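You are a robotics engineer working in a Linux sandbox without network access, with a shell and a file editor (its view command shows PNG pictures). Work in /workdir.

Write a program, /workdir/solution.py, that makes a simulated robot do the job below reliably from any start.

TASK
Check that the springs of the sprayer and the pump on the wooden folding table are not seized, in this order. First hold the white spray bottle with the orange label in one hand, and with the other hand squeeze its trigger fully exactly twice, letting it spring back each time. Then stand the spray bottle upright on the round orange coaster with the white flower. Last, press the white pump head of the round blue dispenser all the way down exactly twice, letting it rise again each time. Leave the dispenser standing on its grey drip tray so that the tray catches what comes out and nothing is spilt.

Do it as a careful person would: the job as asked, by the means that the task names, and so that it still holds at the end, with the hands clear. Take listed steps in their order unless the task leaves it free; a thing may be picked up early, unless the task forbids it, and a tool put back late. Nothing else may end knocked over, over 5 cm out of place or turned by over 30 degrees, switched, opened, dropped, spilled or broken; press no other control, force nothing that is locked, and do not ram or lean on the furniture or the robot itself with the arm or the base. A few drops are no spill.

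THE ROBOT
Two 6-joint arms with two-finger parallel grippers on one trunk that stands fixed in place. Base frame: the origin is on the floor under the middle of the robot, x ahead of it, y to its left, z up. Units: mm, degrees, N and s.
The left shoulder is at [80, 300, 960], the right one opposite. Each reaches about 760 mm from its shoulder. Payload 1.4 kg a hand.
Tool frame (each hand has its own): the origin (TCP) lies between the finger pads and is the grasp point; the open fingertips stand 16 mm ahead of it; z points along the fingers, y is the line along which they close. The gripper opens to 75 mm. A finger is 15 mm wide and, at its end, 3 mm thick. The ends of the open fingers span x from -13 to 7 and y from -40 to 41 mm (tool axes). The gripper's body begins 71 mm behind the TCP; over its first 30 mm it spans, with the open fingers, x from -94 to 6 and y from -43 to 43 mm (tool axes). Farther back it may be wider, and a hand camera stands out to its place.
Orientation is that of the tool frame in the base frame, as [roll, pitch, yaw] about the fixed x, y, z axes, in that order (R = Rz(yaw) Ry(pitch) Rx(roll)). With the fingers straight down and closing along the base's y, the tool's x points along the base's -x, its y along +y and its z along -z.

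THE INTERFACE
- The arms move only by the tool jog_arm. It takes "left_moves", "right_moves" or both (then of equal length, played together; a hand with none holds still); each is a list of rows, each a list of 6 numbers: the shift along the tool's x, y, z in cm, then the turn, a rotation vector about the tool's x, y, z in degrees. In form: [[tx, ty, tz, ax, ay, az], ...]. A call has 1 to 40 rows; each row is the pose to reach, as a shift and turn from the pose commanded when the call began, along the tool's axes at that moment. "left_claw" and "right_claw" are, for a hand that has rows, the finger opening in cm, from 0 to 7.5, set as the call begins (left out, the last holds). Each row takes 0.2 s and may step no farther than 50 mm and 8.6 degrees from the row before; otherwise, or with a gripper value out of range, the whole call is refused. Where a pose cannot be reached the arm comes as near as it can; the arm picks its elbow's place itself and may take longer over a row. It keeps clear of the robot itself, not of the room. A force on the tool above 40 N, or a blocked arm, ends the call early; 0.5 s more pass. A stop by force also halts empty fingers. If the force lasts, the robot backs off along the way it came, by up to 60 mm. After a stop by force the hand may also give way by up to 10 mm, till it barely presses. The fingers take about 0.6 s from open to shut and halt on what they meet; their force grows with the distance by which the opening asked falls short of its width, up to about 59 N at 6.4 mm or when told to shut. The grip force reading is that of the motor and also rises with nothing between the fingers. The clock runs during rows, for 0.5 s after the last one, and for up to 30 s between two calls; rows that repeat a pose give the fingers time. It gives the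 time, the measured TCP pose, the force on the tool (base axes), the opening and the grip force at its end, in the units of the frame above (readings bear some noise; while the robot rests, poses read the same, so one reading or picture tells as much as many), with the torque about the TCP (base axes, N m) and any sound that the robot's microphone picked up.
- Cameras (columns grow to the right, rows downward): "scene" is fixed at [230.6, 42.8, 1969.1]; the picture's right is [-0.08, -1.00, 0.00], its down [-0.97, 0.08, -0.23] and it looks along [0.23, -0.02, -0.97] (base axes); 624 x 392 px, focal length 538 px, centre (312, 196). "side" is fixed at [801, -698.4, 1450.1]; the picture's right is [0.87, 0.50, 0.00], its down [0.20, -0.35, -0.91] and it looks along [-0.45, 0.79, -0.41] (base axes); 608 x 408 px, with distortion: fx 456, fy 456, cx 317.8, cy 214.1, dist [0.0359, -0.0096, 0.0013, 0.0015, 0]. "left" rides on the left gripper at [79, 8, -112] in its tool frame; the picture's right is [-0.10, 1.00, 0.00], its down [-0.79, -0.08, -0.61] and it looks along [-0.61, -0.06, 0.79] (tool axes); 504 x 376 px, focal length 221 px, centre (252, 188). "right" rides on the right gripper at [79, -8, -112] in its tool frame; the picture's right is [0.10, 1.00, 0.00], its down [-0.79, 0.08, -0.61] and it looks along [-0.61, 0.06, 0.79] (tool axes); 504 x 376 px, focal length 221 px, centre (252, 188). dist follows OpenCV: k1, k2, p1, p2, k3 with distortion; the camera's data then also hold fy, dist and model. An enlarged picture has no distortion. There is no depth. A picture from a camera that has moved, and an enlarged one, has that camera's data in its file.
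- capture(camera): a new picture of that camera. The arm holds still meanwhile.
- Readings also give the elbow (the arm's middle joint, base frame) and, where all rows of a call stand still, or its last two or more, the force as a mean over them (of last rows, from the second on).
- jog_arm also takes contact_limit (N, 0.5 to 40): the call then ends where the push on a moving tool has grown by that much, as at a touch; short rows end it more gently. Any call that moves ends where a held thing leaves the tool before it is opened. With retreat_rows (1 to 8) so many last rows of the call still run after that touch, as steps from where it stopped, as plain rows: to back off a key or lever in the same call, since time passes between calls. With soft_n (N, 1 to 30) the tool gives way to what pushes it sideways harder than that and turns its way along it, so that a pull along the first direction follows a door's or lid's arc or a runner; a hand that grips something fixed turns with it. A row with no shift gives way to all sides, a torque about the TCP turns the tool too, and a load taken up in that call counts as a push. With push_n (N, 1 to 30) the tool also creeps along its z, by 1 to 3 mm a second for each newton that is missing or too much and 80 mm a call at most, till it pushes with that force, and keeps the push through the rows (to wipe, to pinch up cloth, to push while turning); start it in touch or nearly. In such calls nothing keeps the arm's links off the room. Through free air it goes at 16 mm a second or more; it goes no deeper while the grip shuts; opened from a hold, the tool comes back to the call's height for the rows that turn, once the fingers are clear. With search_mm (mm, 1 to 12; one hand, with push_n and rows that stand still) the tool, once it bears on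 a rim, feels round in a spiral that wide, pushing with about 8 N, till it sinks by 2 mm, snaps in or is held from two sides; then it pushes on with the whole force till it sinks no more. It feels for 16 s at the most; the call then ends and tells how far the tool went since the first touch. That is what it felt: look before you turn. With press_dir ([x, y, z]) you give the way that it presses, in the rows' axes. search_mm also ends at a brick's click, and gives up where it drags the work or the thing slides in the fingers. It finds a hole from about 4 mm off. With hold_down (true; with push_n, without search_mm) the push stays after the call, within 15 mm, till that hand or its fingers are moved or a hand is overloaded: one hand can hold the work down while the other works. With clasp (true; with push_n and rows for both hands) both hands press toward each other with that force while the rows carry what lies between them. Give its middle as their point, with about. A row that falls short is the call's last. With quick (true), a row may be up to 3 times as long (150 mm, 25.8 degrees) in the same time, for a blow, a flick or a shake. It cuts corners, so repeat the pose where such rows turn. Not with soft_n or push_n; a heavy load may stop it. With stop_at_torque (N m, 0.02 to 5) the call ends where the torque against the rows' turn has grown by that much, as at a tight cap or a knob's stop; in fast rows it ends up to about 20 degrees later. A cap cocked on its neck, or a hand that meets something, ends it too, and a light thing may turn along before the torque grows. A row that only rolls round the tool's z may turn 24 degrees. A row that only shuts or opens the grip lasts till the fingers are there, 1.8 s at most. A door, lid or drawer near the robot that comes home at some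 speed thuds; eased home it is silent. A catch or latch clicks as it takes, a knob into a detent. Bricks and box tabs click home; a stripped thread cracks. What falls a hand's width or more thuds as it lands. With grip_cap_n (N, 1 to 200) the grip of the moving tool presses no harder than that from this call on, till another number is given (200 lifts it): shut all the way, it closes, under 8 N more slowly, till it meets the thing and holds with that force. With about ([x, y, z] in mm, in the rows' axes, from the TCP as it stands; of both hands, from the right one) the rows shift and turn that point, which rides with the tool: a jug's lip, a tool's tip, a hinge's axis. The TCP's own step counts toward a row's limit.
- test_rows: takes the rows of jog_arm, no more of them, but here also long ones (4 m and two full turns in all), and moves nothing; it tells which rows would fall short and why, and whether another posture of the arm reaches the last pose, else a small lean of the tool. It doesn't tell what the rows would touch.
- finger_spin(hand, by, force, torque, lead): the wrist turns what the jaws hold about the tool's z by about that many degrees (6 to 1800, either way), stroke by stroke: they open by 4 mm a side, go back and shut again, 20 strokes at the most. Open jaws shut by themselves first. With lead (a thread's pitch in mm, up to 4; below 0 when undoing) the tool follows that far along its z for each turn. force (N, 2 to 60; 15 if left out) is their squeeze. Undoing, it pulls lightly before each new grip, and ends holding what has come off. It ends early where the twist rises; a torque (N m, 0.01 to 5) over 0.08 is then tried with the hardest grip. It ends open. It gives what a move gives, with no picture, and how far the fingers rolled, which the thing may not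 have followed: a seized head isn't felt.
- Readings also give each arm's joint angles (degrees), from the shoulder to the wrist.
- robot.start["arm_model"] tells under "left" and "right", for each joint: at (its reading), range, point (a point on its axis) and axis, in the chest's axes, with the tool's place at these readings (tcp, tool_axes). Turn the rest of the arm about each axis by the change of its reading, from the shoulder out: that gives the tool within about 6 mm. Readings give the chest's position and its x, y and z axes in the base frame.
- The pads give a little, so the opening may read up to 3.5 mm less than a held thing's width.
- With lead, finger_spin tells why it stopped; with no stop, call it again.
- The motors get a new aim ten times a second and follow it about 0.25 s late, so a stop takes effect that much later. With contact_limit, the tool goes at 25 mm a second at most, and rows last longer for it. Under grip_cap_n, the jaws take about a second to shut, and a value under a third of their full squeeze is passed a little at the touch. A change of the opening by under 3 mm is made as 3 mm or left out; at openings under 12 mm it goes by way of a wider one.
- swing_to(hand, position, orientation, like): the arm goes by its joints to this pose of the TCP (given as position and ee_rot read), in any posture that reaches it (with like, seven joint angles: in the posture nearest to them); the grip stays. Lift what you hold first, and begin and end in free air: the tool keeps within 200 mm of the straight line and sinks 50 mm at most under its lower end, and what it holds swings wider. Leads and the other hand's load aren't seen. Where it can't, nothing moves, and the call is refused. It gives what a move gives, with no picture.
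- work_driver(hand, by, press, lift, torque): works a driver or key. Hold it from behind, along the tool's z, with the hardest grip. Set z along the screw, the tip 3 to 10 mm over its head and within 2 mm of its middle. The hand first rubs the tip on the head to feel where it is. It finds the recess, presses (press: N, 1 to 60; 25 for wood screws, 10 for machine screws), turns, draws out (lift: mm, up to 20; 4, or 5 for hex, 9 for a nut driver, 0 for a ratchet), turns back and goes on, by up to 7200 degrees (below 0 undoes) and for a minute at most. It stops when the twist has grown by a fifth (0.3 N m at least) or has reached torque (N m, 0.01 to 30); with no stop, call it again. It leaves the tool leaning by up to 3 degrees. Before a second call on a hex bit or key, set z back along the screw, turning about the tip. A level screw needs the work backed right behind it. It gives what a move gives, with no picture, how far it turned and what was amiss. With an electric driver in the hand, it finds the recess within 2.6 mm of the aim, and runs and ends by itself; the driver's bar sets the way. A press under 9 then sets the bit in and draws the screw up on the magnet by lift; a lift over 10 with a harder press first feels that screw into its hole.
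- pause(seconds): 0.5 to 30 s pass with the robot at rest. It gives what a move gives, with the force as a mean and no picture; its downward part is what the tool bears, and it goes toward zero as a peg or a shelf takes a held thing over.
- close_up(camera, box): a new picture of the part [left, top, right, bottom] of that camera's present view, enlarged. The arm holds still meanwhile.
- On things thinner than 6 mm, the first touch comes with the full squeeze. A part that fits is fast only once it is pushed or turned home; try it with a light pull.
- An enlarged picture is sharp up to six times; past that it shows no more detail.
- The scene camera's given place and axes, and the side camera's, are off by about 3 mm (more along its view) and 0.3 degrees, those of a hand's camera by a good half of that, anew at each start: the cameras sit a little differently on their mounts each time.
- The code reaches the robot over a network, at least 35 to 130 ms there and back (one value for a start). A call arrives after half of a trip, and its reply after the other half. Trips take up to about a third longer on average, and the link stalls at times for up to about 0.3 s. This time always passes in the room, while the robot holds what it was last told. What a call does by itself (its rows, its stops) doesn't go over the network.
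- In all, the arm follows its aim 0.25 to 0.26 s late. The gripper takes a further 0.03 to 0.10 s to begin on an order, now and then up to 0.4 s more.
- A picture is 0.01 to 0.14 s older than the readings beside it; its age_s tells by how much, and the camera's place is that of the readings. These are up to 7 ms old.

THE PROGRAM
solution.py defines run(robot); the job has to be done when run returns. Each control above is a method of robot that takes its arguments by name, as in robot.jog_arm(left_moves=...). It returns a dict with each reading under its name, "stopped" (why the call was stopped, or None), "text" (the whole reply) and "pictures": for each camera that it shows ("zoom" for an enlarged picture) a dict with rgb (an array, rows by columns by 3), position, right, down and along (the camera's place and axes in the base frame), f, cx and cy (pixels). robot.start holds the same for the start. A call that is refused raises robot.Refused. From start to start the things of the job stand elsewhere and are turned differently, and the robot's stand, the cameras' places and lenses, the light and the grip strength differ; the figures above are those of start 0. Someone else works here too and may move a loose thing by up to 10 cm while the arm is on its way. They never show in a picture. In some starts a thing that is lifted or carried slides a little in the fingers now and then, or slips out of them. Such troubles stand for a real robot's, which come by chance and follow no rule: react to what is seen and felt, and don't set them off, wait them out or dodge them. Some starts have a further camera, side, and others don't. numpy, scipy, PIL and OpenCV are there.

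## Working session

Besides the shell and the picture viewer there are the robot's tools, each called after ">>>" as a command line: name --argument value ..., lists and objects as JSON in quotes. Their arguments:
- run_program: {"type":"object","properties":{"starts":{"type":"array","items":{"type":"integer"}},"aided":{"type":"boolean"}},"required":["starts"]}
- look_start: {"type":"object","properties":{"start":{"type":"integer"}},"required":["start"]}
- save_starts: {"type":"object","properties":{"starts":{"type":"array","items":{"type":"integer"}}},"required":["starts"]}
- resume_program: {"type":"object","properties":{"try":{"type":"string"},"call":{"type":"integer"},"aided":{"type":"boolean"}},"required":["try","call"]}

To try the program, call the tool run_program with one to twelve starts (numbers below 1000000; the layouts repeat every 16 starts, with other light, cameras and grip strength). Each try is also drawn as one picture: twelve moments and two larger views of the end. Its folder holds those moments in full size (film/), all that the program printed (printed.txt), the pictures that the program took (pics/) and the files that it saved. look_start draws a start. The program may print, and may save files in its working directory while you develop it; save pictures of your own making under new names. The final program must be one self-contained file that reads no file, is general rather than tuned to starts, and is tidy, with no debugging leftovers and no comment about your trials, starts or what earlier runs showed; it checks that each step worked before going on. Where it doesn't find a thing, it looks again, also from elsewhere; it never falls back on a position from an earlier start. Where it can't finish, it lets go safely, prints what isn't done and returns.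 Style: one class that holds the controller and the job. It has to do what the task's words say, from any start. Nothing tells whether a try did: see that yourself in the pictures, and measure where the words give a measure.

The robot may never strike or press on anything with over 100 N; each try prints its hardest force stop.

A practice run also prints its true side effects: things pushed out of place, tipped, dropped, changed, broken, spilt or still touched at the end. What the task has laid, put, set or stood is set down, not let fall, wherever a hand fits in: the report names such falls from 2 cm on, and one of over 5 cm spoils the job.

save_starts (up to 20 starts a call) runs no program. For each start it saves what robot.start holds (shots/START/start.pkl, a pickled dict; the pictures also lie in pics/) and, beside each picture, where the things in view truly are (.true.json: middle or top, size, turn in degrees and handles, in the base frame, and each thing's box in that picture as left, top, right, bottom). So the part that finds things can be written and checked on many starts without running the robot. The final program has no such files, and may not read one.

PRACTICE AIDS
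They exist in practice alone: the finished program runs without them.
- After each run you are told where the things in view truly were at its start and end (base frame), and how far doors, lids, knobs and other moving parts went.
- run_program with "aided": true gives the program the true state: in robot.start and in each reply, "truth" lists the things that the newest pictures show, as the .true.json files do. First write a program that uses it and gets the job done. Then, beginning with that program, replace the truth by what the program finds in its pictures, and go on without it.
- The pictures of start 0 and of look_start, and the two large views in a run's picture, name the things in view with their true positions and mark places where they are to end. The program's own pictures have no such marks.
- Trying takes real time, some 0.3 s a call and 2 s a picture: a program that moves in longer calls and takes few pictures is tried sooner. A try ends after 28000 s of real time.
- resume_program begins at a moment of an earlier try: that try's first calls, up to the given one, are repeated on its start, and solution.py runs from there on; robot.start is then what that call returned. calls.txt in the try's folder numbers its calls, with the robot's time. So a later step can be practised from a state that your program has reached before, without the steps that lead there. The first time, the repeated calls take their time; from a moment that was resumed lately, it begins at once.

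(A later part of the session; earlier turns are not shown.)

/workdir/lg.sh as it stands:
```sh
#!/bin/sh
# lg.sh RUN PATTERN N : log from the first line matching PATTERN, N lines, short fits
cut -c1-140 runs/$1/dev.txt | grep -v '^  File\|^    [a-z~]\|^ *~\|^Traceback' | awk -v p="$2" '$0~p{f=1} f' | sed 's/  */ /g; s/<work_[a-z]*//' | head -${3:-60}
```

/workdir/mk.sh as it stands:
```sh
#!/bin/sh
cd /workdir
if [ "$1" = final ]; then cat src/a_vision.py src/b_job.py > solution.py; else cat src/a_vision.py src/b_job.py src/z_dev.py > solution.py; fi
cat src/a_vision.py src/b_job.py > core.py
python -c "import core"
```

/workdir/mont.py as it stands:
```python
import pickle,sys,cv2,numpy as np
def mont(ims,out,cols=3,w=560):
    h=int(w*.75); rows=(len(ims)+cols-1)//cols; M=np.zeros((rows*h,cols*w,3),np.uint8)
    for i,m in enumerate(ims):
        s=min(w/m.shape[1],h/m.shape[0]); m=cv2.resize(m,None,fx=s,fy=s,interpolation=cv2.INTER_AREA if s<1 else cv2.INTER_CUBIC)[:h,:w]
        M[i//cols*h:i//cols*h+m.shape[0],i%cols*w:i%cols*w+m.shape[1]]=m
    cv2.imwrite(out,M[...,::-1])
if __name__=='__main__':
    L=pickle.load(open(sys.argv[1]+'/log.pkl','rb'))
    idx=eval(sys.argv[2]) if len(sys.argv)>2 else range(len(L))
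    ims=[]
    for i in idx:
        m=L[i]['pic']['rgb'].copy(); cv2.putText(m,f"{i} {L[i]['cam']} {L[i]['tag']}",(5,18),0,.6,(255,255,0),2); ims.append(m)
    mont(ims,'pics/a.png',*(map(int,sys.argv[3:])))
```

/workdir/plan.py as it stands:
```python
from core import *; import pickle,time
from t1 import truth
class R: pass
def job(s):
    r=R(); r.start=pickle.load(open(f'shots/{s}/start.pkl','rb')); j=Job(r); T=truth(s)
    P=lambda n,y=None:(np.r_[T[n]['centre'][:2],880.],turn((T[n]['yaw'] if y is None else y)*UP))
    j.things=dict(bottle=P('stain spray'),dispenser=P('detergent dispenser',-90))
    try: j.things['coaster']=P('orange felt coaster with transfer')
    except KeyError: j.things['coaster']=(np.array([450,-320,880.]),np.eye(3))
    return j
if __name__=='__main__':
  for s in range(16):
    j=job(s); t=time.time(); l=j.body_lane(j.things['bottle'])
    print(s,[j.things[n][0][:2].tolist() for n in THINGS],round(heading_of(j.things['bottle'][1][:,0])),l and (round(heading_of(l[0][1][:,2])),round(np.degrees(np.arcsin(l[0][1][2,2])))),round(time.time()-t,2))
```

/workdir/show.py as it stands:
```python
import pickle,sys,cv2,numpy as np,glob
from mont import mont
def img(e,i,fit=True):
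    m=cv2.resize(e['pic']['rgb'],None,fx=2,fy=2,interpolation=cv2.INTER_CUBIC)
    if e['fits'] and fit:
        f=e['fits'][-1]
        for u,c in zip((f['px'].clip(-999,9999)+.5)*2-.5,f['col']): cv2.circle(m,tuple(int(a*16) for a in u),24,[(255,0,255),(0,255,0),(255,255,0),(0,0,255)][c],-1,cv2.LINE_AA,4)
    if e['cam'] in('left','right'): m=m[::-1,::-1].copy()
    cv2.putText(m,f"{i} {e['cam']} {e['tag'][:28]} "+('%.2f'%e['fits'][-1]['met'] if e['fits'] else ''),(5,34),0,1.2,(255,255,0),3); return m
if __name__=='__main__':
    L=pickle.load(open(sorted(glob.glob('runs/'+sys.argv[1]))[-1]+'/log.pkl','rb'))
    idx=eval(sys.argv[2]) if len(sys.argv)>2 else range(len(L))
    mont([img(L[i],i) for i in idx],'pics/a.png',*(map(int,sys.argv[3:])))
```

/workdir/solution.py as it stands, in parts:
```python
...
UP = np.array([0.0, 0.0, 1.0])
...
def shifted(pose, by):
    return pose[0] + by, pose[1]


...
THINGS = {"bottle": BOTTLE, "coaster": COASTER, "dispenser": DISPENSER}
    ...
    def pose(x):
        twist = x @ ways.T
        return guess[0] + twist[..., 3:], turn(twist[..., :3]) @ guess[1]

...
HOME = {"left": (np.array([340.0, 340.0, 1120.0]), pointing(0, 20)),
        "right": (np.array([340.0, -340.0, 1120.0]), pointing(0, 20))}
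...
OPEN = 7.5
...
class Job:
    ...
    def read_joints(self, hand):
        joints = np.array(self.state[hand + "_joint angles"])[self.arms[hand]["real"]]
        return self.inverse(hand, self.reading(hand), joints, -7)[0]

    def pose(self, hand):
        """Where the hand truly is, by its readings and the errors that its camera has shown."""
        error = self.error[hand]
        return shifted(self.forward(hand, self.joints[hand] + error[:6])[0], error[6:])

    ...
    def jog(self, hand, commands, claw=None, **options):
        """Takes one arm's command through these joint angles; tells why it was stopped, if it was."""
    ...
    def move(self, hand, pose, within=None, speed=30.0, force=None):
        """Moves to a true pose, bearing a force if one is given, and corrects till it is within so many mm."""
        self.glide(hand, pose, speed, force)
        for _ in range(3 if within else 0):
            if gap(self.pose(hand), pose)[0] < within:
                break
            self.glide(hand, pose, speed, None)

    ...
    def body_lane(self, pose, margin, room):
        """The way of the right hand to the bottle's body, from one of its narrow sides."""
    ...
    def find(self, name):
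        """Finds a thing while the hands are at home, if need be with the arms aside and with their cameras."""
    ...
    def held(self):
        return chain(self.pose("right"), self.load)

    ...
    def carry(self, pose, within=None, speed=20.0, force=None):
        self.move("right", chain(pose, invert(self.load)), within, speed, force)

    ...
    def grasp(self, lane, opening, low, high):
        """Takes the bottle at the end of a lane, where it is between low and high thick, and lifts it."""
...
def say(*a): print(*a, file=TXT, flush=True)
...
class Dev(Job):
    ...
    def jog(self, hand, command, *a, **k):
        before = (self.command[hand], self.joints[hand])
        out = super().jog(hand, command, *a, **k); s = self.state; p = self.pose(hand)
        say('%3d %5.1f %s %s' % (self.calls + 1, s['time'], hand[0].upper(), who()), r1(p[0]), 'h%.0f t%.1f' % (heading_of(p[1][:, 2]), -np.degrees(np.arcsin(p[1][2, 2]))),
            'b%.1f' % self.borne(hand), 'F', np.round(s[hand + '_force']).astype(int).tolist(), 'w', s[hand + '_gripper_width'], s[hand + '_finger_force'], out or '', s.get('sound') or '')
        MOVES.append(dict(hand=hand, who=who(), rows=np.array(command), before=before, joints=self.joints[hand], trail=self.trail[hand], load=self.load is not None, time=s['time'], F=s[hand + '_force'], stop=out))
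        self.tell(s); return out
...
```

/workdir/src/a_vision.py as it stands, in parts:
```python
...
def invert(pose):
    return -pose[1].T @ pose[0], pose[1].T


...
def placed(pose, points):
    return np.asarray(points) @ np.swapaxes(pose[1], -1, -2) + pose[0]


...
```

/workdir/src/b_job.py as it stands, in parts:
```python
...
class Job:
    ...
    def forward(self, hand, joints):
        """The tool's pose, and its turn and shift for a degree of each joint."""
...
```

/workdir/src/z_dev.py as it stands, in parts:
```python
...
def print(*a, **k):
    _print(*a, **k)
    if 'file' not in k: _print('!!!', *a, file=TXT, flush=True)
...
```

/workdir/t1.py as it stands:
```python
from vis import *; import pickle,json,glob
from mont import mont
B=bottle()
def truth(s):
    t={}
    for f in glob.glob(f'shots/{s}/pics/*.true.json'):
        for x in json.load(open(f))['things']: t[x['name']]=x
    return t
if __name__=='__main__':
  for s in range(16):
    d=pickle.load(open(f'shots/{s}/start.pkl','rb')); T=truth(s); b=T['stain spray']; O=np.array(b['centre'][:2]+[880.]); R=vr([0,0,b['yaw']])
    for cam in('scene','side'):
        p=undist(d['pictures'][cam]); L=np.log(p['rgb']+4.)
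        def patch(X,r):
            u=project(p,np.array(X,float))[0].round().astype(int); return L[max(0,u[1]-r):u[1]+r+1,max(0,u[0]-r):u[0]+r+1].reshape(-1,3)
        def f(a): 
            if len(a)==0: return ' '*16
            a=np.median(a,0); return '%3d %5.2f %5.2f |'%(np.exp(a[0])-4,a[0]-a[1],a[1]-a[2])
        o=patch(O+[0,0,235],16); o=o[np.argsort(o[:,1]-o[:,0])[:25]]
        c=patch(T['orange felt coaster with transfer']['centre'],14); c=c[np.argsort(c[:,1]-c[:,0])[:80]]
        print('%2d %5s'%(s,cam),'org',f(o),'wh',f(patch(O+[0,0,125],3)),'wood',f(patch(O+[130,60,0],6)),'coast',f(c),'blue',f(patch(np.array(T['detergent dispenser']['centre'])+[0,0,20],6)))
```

```bash
cd /workdir && ./lg.sh 023_start18 'fingers<squeeze' 42 | cut -c1-120; echo; ./lg.sh 023_start29 'fingers<squeeze' 30 | cut -c1-120
```

```text
 44 51.1 L fingers<squeeze [606.4, -142.0, 1097.9] h-47 t5.6 b0.5 F [-12, 9, 0] w 50.8 39.8 
 TRUE stain spray [622.0, -136.0, 1030.0, 42.0, 4]
 TRUE stain spray trigger 20.0
 45 52.7 L fingers<squeeze [602.7, -146.1, 1097.8] h-47 t5.7 b0.7 F [0, 1, 1] w 74.5 0.1 
 TRUE stain spray trigger -0.0
 46 53.9 L creep [594.2, -138.9, 1105.9] h-47 t3.9 b-0.0 F [8, -6, 3] w 74.5 0.2 
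 47 55.1 L creep [587.1, -130.1, 1095.3] h-46 t5.5 b-0.1 F [-1, 0, -1] w 74.5 0.1 
 48 56.3 L creep [578.7, -123.0, 1096.6] h-47 t5.4 b-0.0 F [6, -6, 2] w 74.5 0.2 
 49 57.5 L creep [573.2, -113.9, 1098.1] h-46 t5.3 b0.0 F [7, -6, 2] w 74.5 0.0 
 50 58.7 L creep [563.2, -106.3, 1098.6] h-46 t5.2 b-0.1 F [6, -5, 2] w 74.5 0.1 
 fit#14 look_in_hand met 0.80 d [-2.5, -1.8, 1.2] [-2.0, 2.2, -0.2] |x| 0.9
 fit#15 sight met 0.88 d [1.5, -0.2, 0.8] [-0.8, 0.7, 0.6] |x| 1.9
 fit#15 sight met 0.89 d [1.5, -0.2, 0.8] [-0.8, 0.7, 0.6] |x| 1.9
 fit#15 trigger_pull met 0.46 d [-33.3, -30.8, -13.0] [-7.3, 7.9, -0.1] |x| 1.1
 PULL -0.8 true -0.0
 53 61.1 L creep<enter [578.1, -110.5, 1093.8] h-48 t5.9 b-0.2 F [-4, 1, -1] w 74.5 0.0 
 54 62.3 L creep<enter [585.7, -119.2, 1097.2] h-47 t5.8 b-0.1 F [-1, 0, 1] w 74.5 0.0 
 55 63.5 L creep<enter [594.0, -126.0, 1098.4] h-48 t5.6 b-0.0 F [-8, 4, -3] w 74.5 0.0 
 56 64.7 L creep<enter [599.1, -134.1, 1099.6] h-48 t6.0 b0.5 F [-11, 7, -3] w 74.9 0.2 
 TRUE stain spray [625.0, -137.0, 1029.0, 42.0, 6]
 57 65.9 L creep<enter [603.7, -143.4, 1099.6] h-48 t6.4 b1.2 F [-13, 10, -3] w 74.9 0.1 
 TRUE stain spray [629.0, -147.0, 1029.0, 40.0, 7]
 58 67.5 L fingers<squeeze [612.6, -138.7, 1099.2] h-47 t6.0 b1.0 F [3, -2, 3] w 32.5 41.2 
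 TRUE stain spray [627.0, -138.0, 1029.0, 41.0, 7]
 59 69.1 L fingers<squeeze [612.7, -139.7, 1096.3] h-47 t5.9 b0.9 F [3, -1, 2] w 74.9 0.2 
 TRUE stain spray [624.0, -140.0, 1029.0, 42.0, 4]
!!! Trying again: the trigger was not pulled all the way.
=== CLEAR
 60 71.2 L withdraw<clear_hands [545.4, -70.8, 1108.4] h-47 t5.3 b-0.0 F [9, -6, 1] w 74.9 0.0 
 61 74.4 L travel<withdraw [336.5, 339.2, 1118.3] h-0 t20.2 b0.4 F [0, 2, -1] w 74.9 0.0 
 62 75.6 R set_down<clear_hands [617.7, -150.0, 939.3] h44 t26.0 b6.6 F [4, 0, -3] w 56.7 30.2 
 TRUE stain spray [619.0, -137.0, 1016.0, 43.0, 1]
 63 76.6 R set_down<clear_hands [617.8, -150.7, 938.6] h44 t26.5 b4.0 F [0, 1, -4] w 56.7 29.9 
 64 77.6 R set_down<clear_hands [617.8, -151.0, 937.5] h44 t26.6 b1.8 F [-2, 1, -1] w 56.7 30.1 
 65 78.6 R set_down<clear_hands [617.7, -151.7, 936.5] h44 t26.8 b-0.0 F [-5, 0, 1] w 56.7 30.1 
 66 80.8 R fingers<set_down [617.3, -150.7, 937.1] h44 t26.7 b-0.1 F [0, 0, 1] w 74.5 0.1 
 67 82.9 R withdraw<clear_hands [547.0, -216.4, 945.0] h44 t26.4 b-0.1 F [4, 0, 0] w 74.5 0.1 
 68 85.1 R travel<withdraw [337.5, -342.7, 1116.1] h-1 t19.8 b-0.3 F [0, 2, -4] w 74.5 0.1 
 fit#16 measure met 0.97 d [-0.4, 7.5, 0.0] [0.0, 0.0, 0.9] |x| 0.9
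 fit#17 measure met 0.99 d [0.0, -0.1, 0.0] [0.0, 0.0, 0.0] |x| 0.0
 fit#18 measure met 0.83 d [-0.0, 0.1, 0.0] [0.0, 0.0, 0.0] |x| 0.0
 72 87.8 R fingers<grasp [337.6, -342.6, 1116.1] h-1 t19.7 b-0.2 F [0, 1, -3] w 74.5 0.0 

 44 51.0 L fingers<squeeze [617.6, -32.2, 1092.5] h-37 t7.3 b0.2 F [-2, 2, 0] w 50.9 40.3 
 TRUE stain spray trigger 20.0
 45 52.6 L fingers<squeeze [614.0, -38.0, 1092.2] h-37 t7.5 b0.5 F [-2, 1, 0] w 74.9 0.1 
 TRUE stain spray [633.0, -27.0, 1021.0, 54.0, 4]
 TRUE stain spray trigger -0.0
 46 53.8 L creep [605.0, -33.0, 1099.1] h-36 t5.6 b-0.2 F [7, -4, 2] w 74.9 0.0 
 47 55.0 L creep [596.4, -25.0, 1093.4] h-36 t6.8 b-0.2 F [4, -2, 0] w 74.9 0.0 
 48 56.2 L creep [588.5, -18.3, 1092.4] h-36 t7.2 b0.1 F [5, -3, 1] w 74.9 0.1 
 49 57.3 L creep [578.9, -11.4, 1094.7] h-36 t6.7 b-0.0 F [5, -4, 1] w 74.9 0.1 
 50 58.5 L creep [570.1, -4.2, 1096.3] h-36 t6.6 b-0.1 F [2, -1, 0] w 74.9 0.1 
 fit#14 look_in_hand met 0.84 d [-1.1, -1.3, -0.2] [-2.2, 1.6, -0.0] |x| 0.7
 fit#15 sight met 0.82 d [0.2, 2.3, 0.3] [-0.2, 0.0, 0.4] |x| 0.8
 fit#15 sight met 0.83 d [0.2, 2.2, 0.3] [-0.2, 0.0, 0.4] |x| 0.8
 fit#15 trigger_pull met 0.51 d [-24.9, -33.5, -11.9] [-8.0, 5.9, 0.2] |x| 1.0
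 PULL 0.1 true -0.0
 53 60.6 L creep<enter [583.3, -6.6, 1090.4] h-37 t7.6 b-0.0 F [-5, 2, -1] w 74.9 0.1 
 54 61.8 L creep<enter [592.6, -13.0, 1094.3] h-36 t7.1 b-0.1 F [-6, 4, -2] w 74.9 0.0 
 55 63.0 L creep<enter [603.3, -19.9, 1094.0] h-36 t7.0 b-0.2 F [-10, 5, -3] w 74.9 0.0 
 56 64.0 L creep<enter [610.0, -24.8, 1094.5] h-37 t7.1 b-0.2 F [-7, 3, -2] w 74.9 0.5 
 57 65.1 L creep<enter [615.9, -34.6, 1094.3] h-37 t7.4 b0.1 F [-9, 5, -2] w 74.9 0.7 
 TRUE stain spray [639.0, -38.0, 1021.0, 53.0, 4]
 58 67.7 L fingers<squeeze [619.4, -28.4, 1090.9] h-37 t8.6 b0.0 F [0, 0, 0] w 0.0 11.2 stopped in row 5 (left hand): th
 TRUE stain spray [639.0, -48.0, 1017.0, 51.0, 3]
 59 69.3 L fingers<squeeze [617.3, -32.9, 1090.4] h-36 t8.5 b-0.1 F [4, -2, 2] w 74.5 0.1 
!!! Trying again: the trigger was not pulled all the way.
=== CLEAR
 60 71.3 L withdraw<clear_hands [538.2, 22.5, 1094.8] h-36 t8.0 b-0.5 F [6, -4, 1] w 74.5 0.0 
 61 73.9 L travel<withdraw [337.6, 339.8, 1112.7] h-0 t19.6 b-0.7 F [1, -1, -4] w 74.5 0.0 
 62 75.3 R set_down<clear_hands [624.7, -49.2, 933.0] h52 t26.7 b11.7 F [10, 2, -3] w 56.6 31.0 
 TRUE stain spray [627.0, -51.0, 1015.0, 51.0, 1]
```

```bash
cd /workdir && cat > en.py <<'E'
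import glob,pickle,sys,numpy as np
from plan import *
np.set_printoptions(precision=1,suppress=True,linewidth=200)
for d in sorted(sum((glob.glob('runs/'+a+'*') for a in sys.argv[1:]),[])):
    L=pickle.load(open(d+'/log.pkl','rb')); M=pickle.load(open(d+'/moves.pkl','rb')); j=job(int(d.split('start')[1])%16)
    E=[(i,e) for i,e in enumerate(L) if 'trigger_pull' in e['tag']]
    if not E: continue
    S=[k for k,m in enumerate(M) if 'squeeze' in m['who']][::2]
    print(d[5:])
    for n,k in enumerate(S[:2]):
        i,e=E[n]; nxt=L[i+1]; B=e['things']['bottle']; err=nxt['error']['left']
        def rel(q): return placed(invert(B),j.forward('left',q+err[:6])[0][0]+err[6:])
        print('  #%d'%i,'x',np.array([rel(m['joints'])[0]+14 for m in M[k-5:k+2]]),'z',np.array([rel(m['joints'])[2]-201 for m in M[k-2:k]]),'start',rel(e['joints']['left'])-(-14,0,201), 'true trig',e['T']['stain spray trigger'][:3],'est',placed(B,(-37,0,225)))
E
python en.py 023; python show.py 023_start29 '[13,15]' 2 600; cp pics/a.png pics/b.png; python show.py 023_start18 '[13,15]' 2 600; python -c "
import cv2,numpy as np
cv2.imwrite('pics/a.png',np.vstack([cv2.imread('pics/b.png'),cv2.imread('pics/a.png')]))"
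```

```text
023_start17
  #19 x [-2.  -0.5  1.3  0.5  0.2 12.   3.5] z [-0.2 -3.3] start [-1.6 62.5 -3.1] true trig [626.0, -121.0, 1117.0] est [ 623.2 -125.9 1118.5]
  #21 x [-1.1 -0.9 -0.3  0.5  1.3  9.6  4.3] z [ 2.  -1.6] start [-13.2  64.6  -2.5] true trig [636.0, -108.0, 1119.0] est [ 630.5 -118.9 1121.2]
023_start18
  #13 x [-2.7  0.5 -0.8 -0.8 -1.1  5.7  0.2] z [-0.3 -0.2] start [ 1.4 64.  -0.8] true trig [593.0, -159.0, 1121.0] est [ 590.1 -167.6 1121.7]
  #15 x [-0.5 -0.9  0.5 -1.2 -4.2  5.7  5.1] z [-0.1 -0.4] start [-12.6  65.8  -1.9] true trig [604.0, -151.0, 1123.0] est [ 597.  -163.2 1124.5]
023_start22
  #13 x [-0.3  0.3  0.5 -0.1 -0.3  4.7  0.5] z [1.6 0.8] start [ 1.  63.9  2.5] true trig [539.0, -77.0, 1119.0] est [ 539.9  -96.6 1120.8]
  #15 x [-0.3 -0.5  1.1  1.2  0.1  7.6  3.9] z [ 0.8 -0.4] start [-5.7 62.2 -0.2] true trig [543.0, -69.0, 1121.0] est [ 542.9  -91.5 1122.8]
023_start24
  #21 x [ 0.9  1.  -1.   0.1 -1.9  7.  -0.4] z [-0.1 -0.7] start [-0.2 60.6 -1.7] true trig [598.0, -35.0, 1127.0] est [ 596.6  -44.3 1125.8]
  #23 x [-1.   0.7  0.5  0.5 -2.   5.  -2.3] z [ 0.  -1.1] start [-8.5 64.  -1.8] true trig [604.0, -30.0, 1128.0] est [ 600.9  -40.4 1127. ]
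023_start29
  #13 x [ 1.3  0.1 -0.  -1.2 -1.1  6.2 -0.5] z [ 1.7 -0.8] start [ 3.4 61.9  2.2] true trig [610.0, -56.0, 1113.0] est [ 607.2  -61.1 1117.3]
  #15 x [ 0.2  0.4  1.2  1.2 -3.3  3.9 -0.9] z [0.3 0.2] start [-8.1 63.2  0.8] true trig [616.0, -51.0, 1114.0] est [ 613.   -55.9 1118.7]
023_start32
  #13 x [ 0.6 -1.5 -0.6 -0.9 -0.2  5.9 -0.1] z [-0.3 -2.3] start [ 0.3 61.6  1.1] true trig [599.0, -79.0, 1117.0] est [ 594.1  -89.3 1116.3]
  #15 x [-0.9  0.4 -1.   0.3 -1.6  5.9 -1.3] z [-1.2 -2.5] start [-11.4  66.4  -2.8] true trig [609.0, -72.0, 1118.0] est [ 602.5  -85.  1118.1]
023_start35
  #13 x [-0.7  1.   0.7 -0.5  0.6  8.4  0.1] z [-0.5  0.2] start [  2.9 -61.3   2.5] true trig [591.0, -27.0, 1113.0] est [ 586.2  -43.5 1122.1]
  #15 x [-1.6  0.6  0.6  1.1 -0.7  6.4 -3.2] z [ 0.8 -1.3] start [ -6.3 -67.5  -0.6] true trig [592.0, -35.0, 1115.0] est [ 586.5  -48.1 1123.3]
023_start39
  #13 x [-0.6 -0.7  0.3 -1.  -1.7  6.7  2. ] z [-0.2  0.2] start [ 4.7 64.8  0.7] true trig [495.0, -99.0, 1113.0] est [ 500.  -109.3 1117.8]
  #15 x [ 1.1  0.7 -0.1  0.1 -1.2  8.7  1. ] z [-0.   0.5] start [-9.2 65.8 -1.4] true trig [504.0, -92.0, 1115.0] est [ 506.7 -101.9 1119.7]
023_start42
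  #19 x [-0.7  0.7 -0.   0.3  0.3  6.5  2.3] z [-1.8  1. ] start [-1.8 62.9 -1. ] true trig [554.0, -36.0, 1119.0] est [ 556.6  -50.9 1121. ]
  #21 x [-2.1 -0.   0.1  0.1  1.   9.   3.6] z [ 1.3 -0.2] start [-7.5 61.9 -0.6] true trig [560.0, -27.0, 1121.0] est [ 561.3  -44.1 1123.2]
023_start44
  #19 x [ 1.5 -0.   0.   0.6  0.8  9.3  3.4] z [1.6 0. ] start [-0.4 62.5 -0.6] true trig [575.0, -183.0, 1117.0] est [ 571.3 -189.4 1119.3]
  #21 x [-0.   0.3  0.7 -0.1  0.2  9.7  3.8] z [0.8 0.5] start [-8.5 64.5  1.1] true trig [584.0, -176.0, 1118.0] est [ 578.  -185.4 1120.7]
023_start46
  #19 x [ 1.2  0.9  0.   0.9 -1.   5.5  2.3] z [ 1.1 -0.3] start [-2.7 63.8 -2.2] true trig [458.0, -111.0, 1126.0] est [ 461.2 -113.8 1124.2]
  #21 x [ 0.7  0.   0.3  0.9 -0.4  7.9  3. ] z [ 0.3 -2.8] start [-6.6 64.3 -0.4] true trig [466.0, -104.0, 1128.0] est [ 470.2 -105.5 1125.5]
```

View /workdir/pics/a.png

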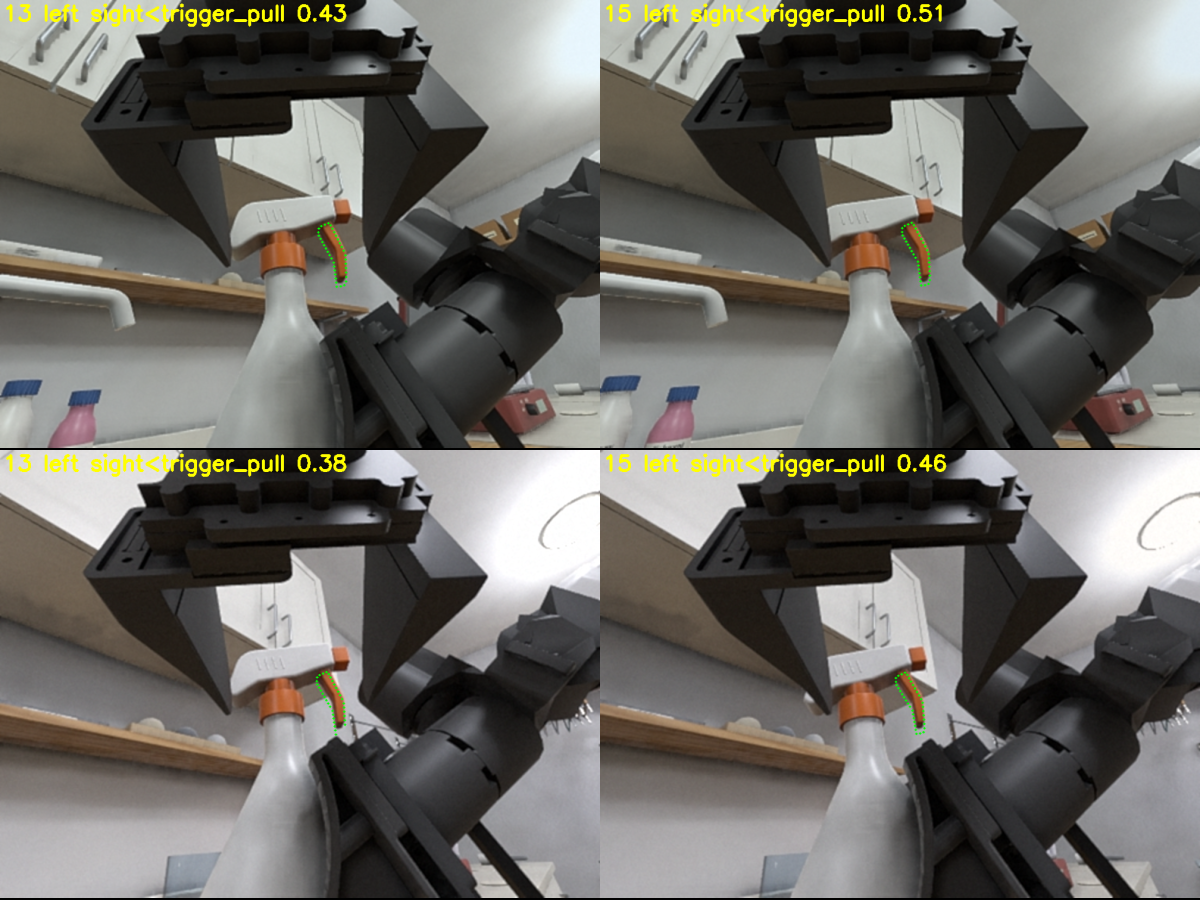

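```bash
cd /workdir && ./lg.sh 023_start29 'fingers<set_down' 48 | cut -c1-125; python - <<'E'
import pickle,numpy as np
np.set_printoptions(precision=1,suppress=True,linewidth=200)
M=pickle.load(open('runs/023_start29/moves.pkl','rb'))
for m in M:
    if 95<m['time']<108: print(m['time'],m['who'],m['rows'][-1],m['joints'],m['rows'][-1]-m['joints'])
from plan import *
print(job(0).arms['right']['range'].T)
E
```

```text
 66 80.2 R fingers<set_down [616.5, -52.5, 913.9] h51 t28.3 b0.9 F [4, 2, 9] w 74.9 0.2 
 67 82.2 R withdraw<clear_hands [524.8, -139.8, 895.3] h50 t36.2 b8.0 F [4, 2, 1] w 74.9 0.1 
 TRUE stain spray [629.0, -52.0, 1015.0, 48.0, 0]
 68 84.8 R travel<withdraw [334.7, -330.0, 1132.8] h-8 t33.9 b15.5 F [-1, 2, -3] w 74.9 0.1 
 fit#16 measure met 0.89 d [9.0, -0.3, 0.0] [0.0, 0.0, -2.8] |x| 1.2
 fit#17 measure met 0.87 d [-0.0, -0.1, 0.0] [0.0, 0.0, 0.0] |x| 0.0
 fit#18 measure met 0.79 d [0.0, -0.0, 0.0] [0.0, 0.0, -0.1] |x| 0.0
 72 87.4 R fingers<grasp [334.7, -330.0, 1132.8] h-8 t33.9 b-0.0 F [0, 1, -2] w 74.9 0.1 
 73 89.9 R travel<grasp [524.4, -164.8, 998.7] h48 t26.9 b0.2 F [-9, -1, -1] w 74.9 0.1 
 fit#19 measure met 0.88 d [-0.0, 0.0, 0.0] [0.0, 0.0, -0.0] |x| 0.0
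 fit#20 sight met 0.82 d [-6.8, 3.7, -6.4] [-0.3, 1.8, 0.3] |x| 1.1
 fit#20 sight met 0.83 d [-6.7, 3.7, -6.4] [-0.3, 1.8, 0.3] |x| 1.1
 fit#20 sight met 0.83 d [-0.1, -0.1, 0.1] [-0.0, 0.1, 0.0] |x| 0.3
 fit#20 sight met 0.83 d [-0.1, -0.1, 0.1] [-0.0, 0.1, -0.0] |x| 0.3
 76 93.3 R grasp [572.4, -116.1, 940.4] h48 t27.1 b0.5 F [-5, -1, 0] w 74.9 0.0 
 fit#21 sight met 0.86 d [-2.8, -3.4, 0.5] [-0.0, 0.1, 0.1] |x| 1.4
 fit#21 sight met 0.86 d [-2.8, -3.4, 0.5] [-0.0, 0.1, 0.1] |x| 1.4
 78 94.5 R creep<enter [580.0, -109.4, 942.6] h48 t27.1 b1.1 F [-1, 0, 0] w 74.9 0.0 
 79 95.5 R creep<enter [590.1, -101.6, 946.6] h48 t26.2 b0.9 F [-4, -2, 0] w 74.9 0.1 
 80 96.7 R creep<enter [596.7, -92.5, 946.5] h48 t25.6 b-0.1 F [-4, -1, 0] w 74.9 0.0 
 81 97.8 R creep<enter [596.9, -86.7, 934.5] h48 t27.7 b0.7 F [-6, -2, 1] w 74.9 0.0 
 82 99.0 R creep<enter [609.6, -77.7, 940.2] h48 t26.3 b0.6 F [-6, -2, 0] w 74.9 0.1 
 83 100.2 R creep<enter [613.4, -70.8, 936.5] h48 t27.0 b0.9 F [-1, -1, -1] w 74.9 0.1 
 84 101.4 R creep<enter [622.4, -62.7, 937.9] h48 t26.3 b0.6 F [-7, -1, 0] w 74.9 0.1 
 85 102.6 R creep<enter [628.8, -56.1, 934.8] h48 t26.5 b0.5 F [-12, -3, 0] w 74.9 0.1 
 86 103.7 R creep<enter [623.5, -61.3, 950.0] h47 t25.6 b0.4 F [6, 2, 0] w 74.9 0.0 
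 87 105.4 R creep<enter [615.5, -68.7, 940.9] h48 t26.1 b0.1 F [9, 3, -2] w 74.9 0.1 
 88 106.8 R creep<enter [608.3, -76.8, 938.6] h48 t26.5 b-0.1 F [6, 3, -2] w 74.9 0.0 
 89 108.0 R creep<enter [600.1, -86.1, 939.8] h48 t26.8 b0.1 F [6, 1, 0] w 74.9 0.0 
 90 109.2 R creep<enter [593.5, -94.4, 940.1] h48 t26.9 b0.5 F [7, 2, 0] w 74.9 0.2 
 91 110.4 R creep<enter [587.7, -101.4, 943.9] h48 t26.2 b0.2 F [6, 1, -1] w 74.9 0.0 
 92 111.5 R creep<enter [578.8, -109.7, 943.5] h48 t26.4 b-0.2 F [5, 0, 0] w 74.9 0.1 
 93 112.8 R creep<enter [571.3, -117.7, 940.0] h48 t26.9 b-0.2 F [-1, 1, -1] w 74.9 0.1 
 fit#22 sight met 0.81 d [0.9, -3.4, -0.8] [-0.1, 0.0, -0.2] |x| 0.6
 fit#22 sight met 0.81 d [0.9, -3.4, -0.8] [-0.1, 0.0, -0.2] |x| 0.6
 95 114.2 R creep<enter [579.5, -105.9, 950.2] h48 t26.6 b0.4 F [-6, -2, 0] w 74.9 0.0 
 96 115.4 R creep<enter [587.0, -100.2, 945.0] h48 t26.6 b0.6 F [-9, -3, -1] w 74.9 0.0 
 97 116.6 R creep<enter [594.5, -92.2, 942.8] h47 t26.5 b0.5 F [-4, -1, 0] w 74.9 0.0 
 98 117.9 R creep<enter [597.5, -85.1, 937.7] h48 t27.2 b0.9 F [-8, -2, -2] w 74.9 0.0 
 99 119.0 R creep<enter [611.1, -76.5, 941.6] h48 t25.9 b0.5 F [-6, -2, -1] w 74.9 0.0 
100 120.2 R creep<enter [613.4, -70.1, 934.1] h48 t27.4 b1.1 F [-5, -3, 0] w 74.9 0.1 
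101 121.2 R creep<enter [625.2, -61.3, 939.9] h48 t26.0 b0.8 F [-7, -2, 0] w 74.9 0.0 
102 122.4 R creep<enter [630.1, -55.4, 940.7] h48 t26.4 b1.0 F [-5, -2, 0] w 74.9 0.1 
103 123.8 R creep<enter [623.6, -58.9, 949.9] h48 t25.1 b0.2 F [10, 3, 0] w 74.9 0.1 
104 125.4 R creep<enter [616.3, -69.3, 940.5] h48 t26.4 b0.3 F [7, 2, -1] w 74.9 0.0 
105 126.8 R creep<enter [608.1, -77.9, 941.6] h48 t26.2 b0.0 F [7, 2, 0] w 74.9 0.1 
106 127.9 R creep<enter [600.5, -86.7, 938.9] h48 t26.7 b0.2 F [-1, 0, -2] w 74.9 0.0 
107 129.1 R creep<enter [594.4, -93.1, 941.5] h48 t26.5 b0.2 F [8, 2, 0] w 74.9 0.1 
95.5 creep<enter [ 11.6  33.7  91.8  -0.4  56.1 -16.1] [ 11.5  32.8  90.6   1.2  56.1 -16.4] [ 0.1  0.8  1.3 -1.6  0.   0.3]
96.7 creep<enter [ 12.4  35.5  89.3  -0.4  56.7 -15.8] [ 12.3  34.4  88.6   0.6  56.6 -15.9] [ 0.   1.1  0.7 -1.1  0.2  0.1]
97.8 creep<enter [ 13.1  37.6  86.8   2.6  57.5 -15.5] [ 13.1  36.4  86.5   3.   57.5 -15.5] [-0.   1.2  0.3 -0.4  0.   0. ]
99.0 creep<enter [ 13.8  39.5  83.7   1.6  57.9 -15.1] [ 13.7  38.7  82.6   2.9  57.8 -15. ] [ 0.1  0.8  1.1 -1.3  0.1 -0. ]
100.2 creep<enter [ 14.4  41.4  80.8   3.6  58.5 -14.7] [ 14.4  40.4  80.2   4.2  58.5 -14.8] [ 0.   1.1  0.6 -0.6  0.   0.1]
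101.4 creep<enter [ 15.1  43.5  77.5   3.6  59.  -14.3] [ 15.   42.4  77.    4.3  59.  -14.4] [ 0.   1.1  0.5 -0.7 -0.   0.1]
102.6 creep<enter [ 15.7  45.7  74.2   5.1  59.5 -13.9] [ 15.5  44.6  73.7   5.6  59.5 -14. ] [ 0.1  1.1  0.5 -0.4  0.   0.1]
103.7 creep<enter [ 14.9  41.   77.9   3.7  58.7 -14.5] [ 15.2  41.7  76.1   5.1  59.3 -14.1] [-0.3 -0.7  1.8 -1.4 -0.7 -0.3]
105.4 creep<enter [ 14.1  39.5  81.8   2.3  57.9 -15.1] [ 14.6  40.3  80.    3.4  58.6 -14.5] [-0.5 -0.7  1.7 -1.1 -0.7 -0.5]
106.8 creep<enter [ 13.3  37.7  85.1   1.6  57.2 -15.6] [ 13.9  38.5  83.1   2.6  58.  -15.3] [-0.6 -0.8  1.9 -1.  -0.8 -0.3]
[[-148.  -88.   22.  -88.    2. -118.]
 [ 173.  118.  175.   88.  178.  118.]]
```

```bash
cd /workdir && python - <<'E'
import pickle,numpy as np
np.set_printoptions(precision=1,suppress=True,linewidth=200)
M=pickle.load(open('runs/023_start29/moves.pkl','rb')); L=pickle.load(open('runs/023_start29/log.pkl','rb'))
print('at #15',L[15]['joints']['right'])
for m in M:
    if 66<m['time']<68: print(m['stop'])
    if m['hand']=='right' and (70<m['time']<85): print(m['time'],m['who'],'cmd0',m['before'][0],'j0',m['before'][1],'lead',m['rows'][-1]-m['joints'],m['F'])
E
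cat > exp3.py <<'E'

def myrun(j):
    np.set_printoptions(precision=2,suppress=True,linewidth=200)
    for hand in HOME:
        j.move(hand, shifted(j.pose(hand), (-10, 0, 110)), speed=40); j.move(hand, HOME[hand], speed=45)
    def probe(tag, h='right'):
        c = j.command[h]; r = []
        for s in (1, -1):
            j.jog(h, list(np.linspace(j.command[h], c + s * 3, 6)[1:])); r.append(j.command[h] - j.joints[h])
        j.jog(h, list(np.linspace(j.command[h], c, 6)[1:]))
        say('PROBE', tag, 'bias', (r[0] + r[1]) / 2, 'fric', (r[0] - r[1]) / 2)
    probe('plain')
    j.command['right'] = j.command['right'] + (0, 2, -2, 3, 0, 0); probe('false count')
    h = 'right'; t = j.state['time']; before = j.joints[h]
    j.state = j.robot.swing_to(hand=h, position=j.state[h + '_position'], orientation=j.state[h + '_ee_rot'], like=j.state[h + '_joint angles'])
    j.command[h] = before; j.joints[h] = j.read_joints(h); say('PROBE swing', j.state['time'] - t, j.joints[h] - before, j.state['stopped']); probe('after swing')
    for n in THINGS: j.find(n)
    j.grasp(j.body_lane(j.things['bottle'], .5, 3), OPEN, 48, 64); j.carry(shifted(j.held(), 60 * UP), 6); b = j.joints['right']
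    r = j.robot.jog_arm(left_moves=[[0, 0, -k, 0, 0, 0] for k in range(1, 5)], contact_limit=0.5); j.state = j.robot.pause(seconds=1)
    say('PROBE stop', r['stopped'], j.read_joints('right') - b, 'lead', j.command['right'] - b)
Dev.run = myrun
E
./mk.sh; cat exp3.py >> solution.py
```

```text
at #15 [ 16.5  49.3  63.7  11.9  54.1 -17.2]
stopped in row 5 (left hand): the held thing left the tool; the commanded pose is now the measured one
75.3 set_down<clear_hands cmd0 [ 16.3  47.2  60.2   4.7  51.9 -17.8] j0 [ 15.4  49.5  63.5  13.7  55.8 -15.8] lead [  0.9  -5.2  -1.6 -12.6  -4.   -1.7] [10.3, 2.4, -3.2]
76.5 set_down<clear_hands cmd0 [ 16.3  40.5  71.2  -8.   52.2 -18. ] j0 [ 15.4  45.7  72.8   4.6  56.2 -16.4] lead [ 0.8 -1.2 -3.7 -6.1 -3.4 -1.3] [10.2, 2.2, 0.8]
77.5 set_down<clear_hands cmd0 [ 16.3  43.8  72.1  -5.8  53.4 -15.2] j0 [ 15.4  45.   75.8   0.3  56.8 -13.9] lead [ 0.8  1.1 -4.  -1.2 -3.  -2.3] [6.7, 1.0, 3.8]
78.4 set_down<clear_hands cmd0 [ 16.2  46.2  71.8  -0.6  54.2 -16. ] j0 [ 15.5  45.1  75.8   0.6  57.2 -13.8] lead [ 0.7  2.9 -3.6  2.7 -2.4 -2.7] [8.4, 1.5, 8.0]
80.2 fingers<set_down cmd0 [ 16.2  48.   72.4   3.3  55.1 -16.4] j0 [ 15.5  45.1  76.    0.5  57.4 -13.7] lead [ 0.6  2.6 -4.3  0.8 -2.6 -2.5] [3.5, 1.6, 8.7]
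82.2 withdraw<clear_hands cmd0 [ 16.2  48.   72.4   3.3  55.1 -16.4] j0 [ 15.6  45.4  76.7   2.4  57.6 -13.9] lead [-0.3  0.7 -2.2 -8.5 -4.2 -1.3] [4.1, 2.0, 0.7]
84.8 travel<withdraw cmd0 [  8.2  27.9 102.6  -4.9  51.2 -19.2] j0 [  8.5  27.1 104.7   3.6  55.3 -17.9] lead [-12.  -11.3  18.6 -19.8 -17.1  -1.4] [-0.6, 2.0, -3.4]
```

>>> run_program --starts '[9]' --aided true

```text
start 9: the program ran to its end; ended at 52 s after 41 calls; force stops 0; side effects: spray is still touched; picture: runs/025_start9/film.png
truly, at the start (base frame, mm): stain spray middle [532.0, -30.0, 1015.0], turned -23.0 degrees; stain spray trigger middle [498.0, -16.0, 1105.0], turned to -0.0 degrees (shut 0.0, open 20.0); orange felt coaster with transfer middle [449.0, -251.0, 882.0], turned -65.0 degrees; detergent pump middle [570.0, 209.0, 1076.0], slid to -0.0 (shut 0.0, open 18.0); odds and ends tray middle [570.0, 207.0, 895.0], turned 90.0 degrees; detergent dispenser middle [570.0, 232.0, 980.0], turned 0.0 degrees; stain kit drawer middle [597.0, 360.0, 750.0], slid to 0.0 (shut 0.0, open 336.0); blue washcloth middle [493.0, -602.0, 883.0], its own corners [[386.0, -505.0, 883.0], [394.0, -703.0, 883.0], [593.0, -695.0, 884.0], [585.0, -498.0, 884.0]], 100% lying open; kitchen scale tare button middle [664.0, -253.0, 899.0], slid to -0.0 (shut 0.0, open 2.0); stain brush middle [670.0, 372.0, 897.0], turned -80.0 degrees; spare pacs drawer middle [597.0, -520.0, 750.0], slid to 0.0 (shut 0.0, open 336.0); sock drawer middle [597.0, -80.0, 750.0], slid to -0.0 (shut 0.0, open 336.0); sponge middle [670.0, 502.0, 896.0]
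truly, at the end (base frame, mm): stain spray middle [531.0, -24.0, 1046.0], turned -20.0 degrees; stain spray trigger middle [509.0, -7.0, 1139.0], turned to -0.0 degrees (shut 0.0, open 20.0); orange felt coaster with transfer middle [449.0, -251.0, 882.0], turned -65.0 degrees; detergent pump middle [570.0, 209.0, 1076.0], slid to -0.0 (shut 0.0, open 18.0); sock drawer middle [597.0, -80.0, 750.0], slid to -0.0 (shut 0.0, open 336.0); odds and ends tray middle [570.0, 207.0, 895.0], turned 90.0 degrees; detergent dispenser middle [570.0, 232.0, 980.0], turned 0.0 degrees; kitchen scale tare button middle [664.0, -253.0, 899.0], slid to -0.0 (shut 0.0, open 2.0); kitchen scale middle [750.0, -198.0, 889.0], turned -90.0 degrees; stain brush middle [670.0, 372.0, 897.0], turned -80.0 degrees; coat button middle [925.0, 17.0, 886.0], turned -81.0 degrees; clothes peg middle [935.0, -56.0, 889.0], turned 0.0 degrees; sponge middle [670.0, 502.0, 896.0]; clothes peg leg middle [933.0, -67.0, 889.0], turned to -0.0 degrees (shut 0.0, open 22.0); clothes peg middle [935.0, -90.0, 889.0], turned 0.0 degrees; clothes peg leg middle [933.0, -101.0, 889.0], turned to -0.0 degrees (shut 0.0, open 22.0)
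truly, parts that move: stain spray trigger turns from 0 (shut) to 20 (open) degrees: -0 at the start, -0 to -0 on the way, -0 at the end; detergent pump slides from 0 (shut) to 18 (open) mm: -0 at the start, -0 to -0 on the way, -0 at the end; stain kit drawer slides from 0 (shut) to 336 (open) mm: 0 at the start, 0 to 0 on the way, 0 at the end; kitchen scale tare button slides from 0 (shut) to 2 (open) mm: -0 at the start, -0 to -0 on the way, -0 at the end; spare pacs drawer slides from 0 (shut) to 336 (open) mm: 0 at the start, 0 to 0 on the way, 0 at the end; sock drawer slides from 0 (shut) to 336 (open) mm: -0 at the start, -0 to -0 on the way, -0 at the end; clothes peg leg turns from 0 (shut) to 22 (open) degrees: -0 at the start, -0 to -0 on the way, -0 at the end; clothes peg leg turns from 0 (shut) to 22 (open) degrees: -0 at the start, -0 to -0 on the way, -0 at the end
```

```bash
cd /workdir && grep PROBE runs/025_start9/dev.txt; tail -3 runs/025_start9/dev.txt
```

```text
PROBE plain bias [ 0.17 -0.01 -0.11 -0.02  0.12 -0.03] fric [-0.07  0.28  0.37  0.42 -0.06  0.32]
PROBE false count bias [ 0.45  1.97 -2.08  2.86  0.39  0.18] fric [ 0.15 -0.17  0.97  0.39  0.04  0.7 ]
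PROBE swing 0.7999999999999972 [-0.04  0.09 -0.04  0.07 -0.13 -0.05] None
PROBE after swing bias [-0.13  0.32 -0.34 -0.31 -0.12 -0.01] fric [ 0.23 -0.    0.55  0.31  0.27  0.49]
PROBE stop stopped in row 1 (left hand): the force on the tool changed by as much as was asked; the commanded pose now lies on the row's line, as far along as the tool got [-0.08  2.18  1.43  3.93 -4.32 -0.08] lead [ 0.05 -3.65 -3.34 -3.31  4.84  0.21]
        TRUE stain spray [531.0, -24.0, 1046.0, -20.0, 8]
PROBE stop stopped in row 1 (left hand): the force on the tool changed by as much as was asked; the commanded pose now lies on the row's line, as far along as the tool got [-0.08  2.18  1.43  3.93 -4.32 -0.08] lead [ 0.05 -3.65 -3.34 -3.31  4.84  0.21]
cpu 3.281492681
```

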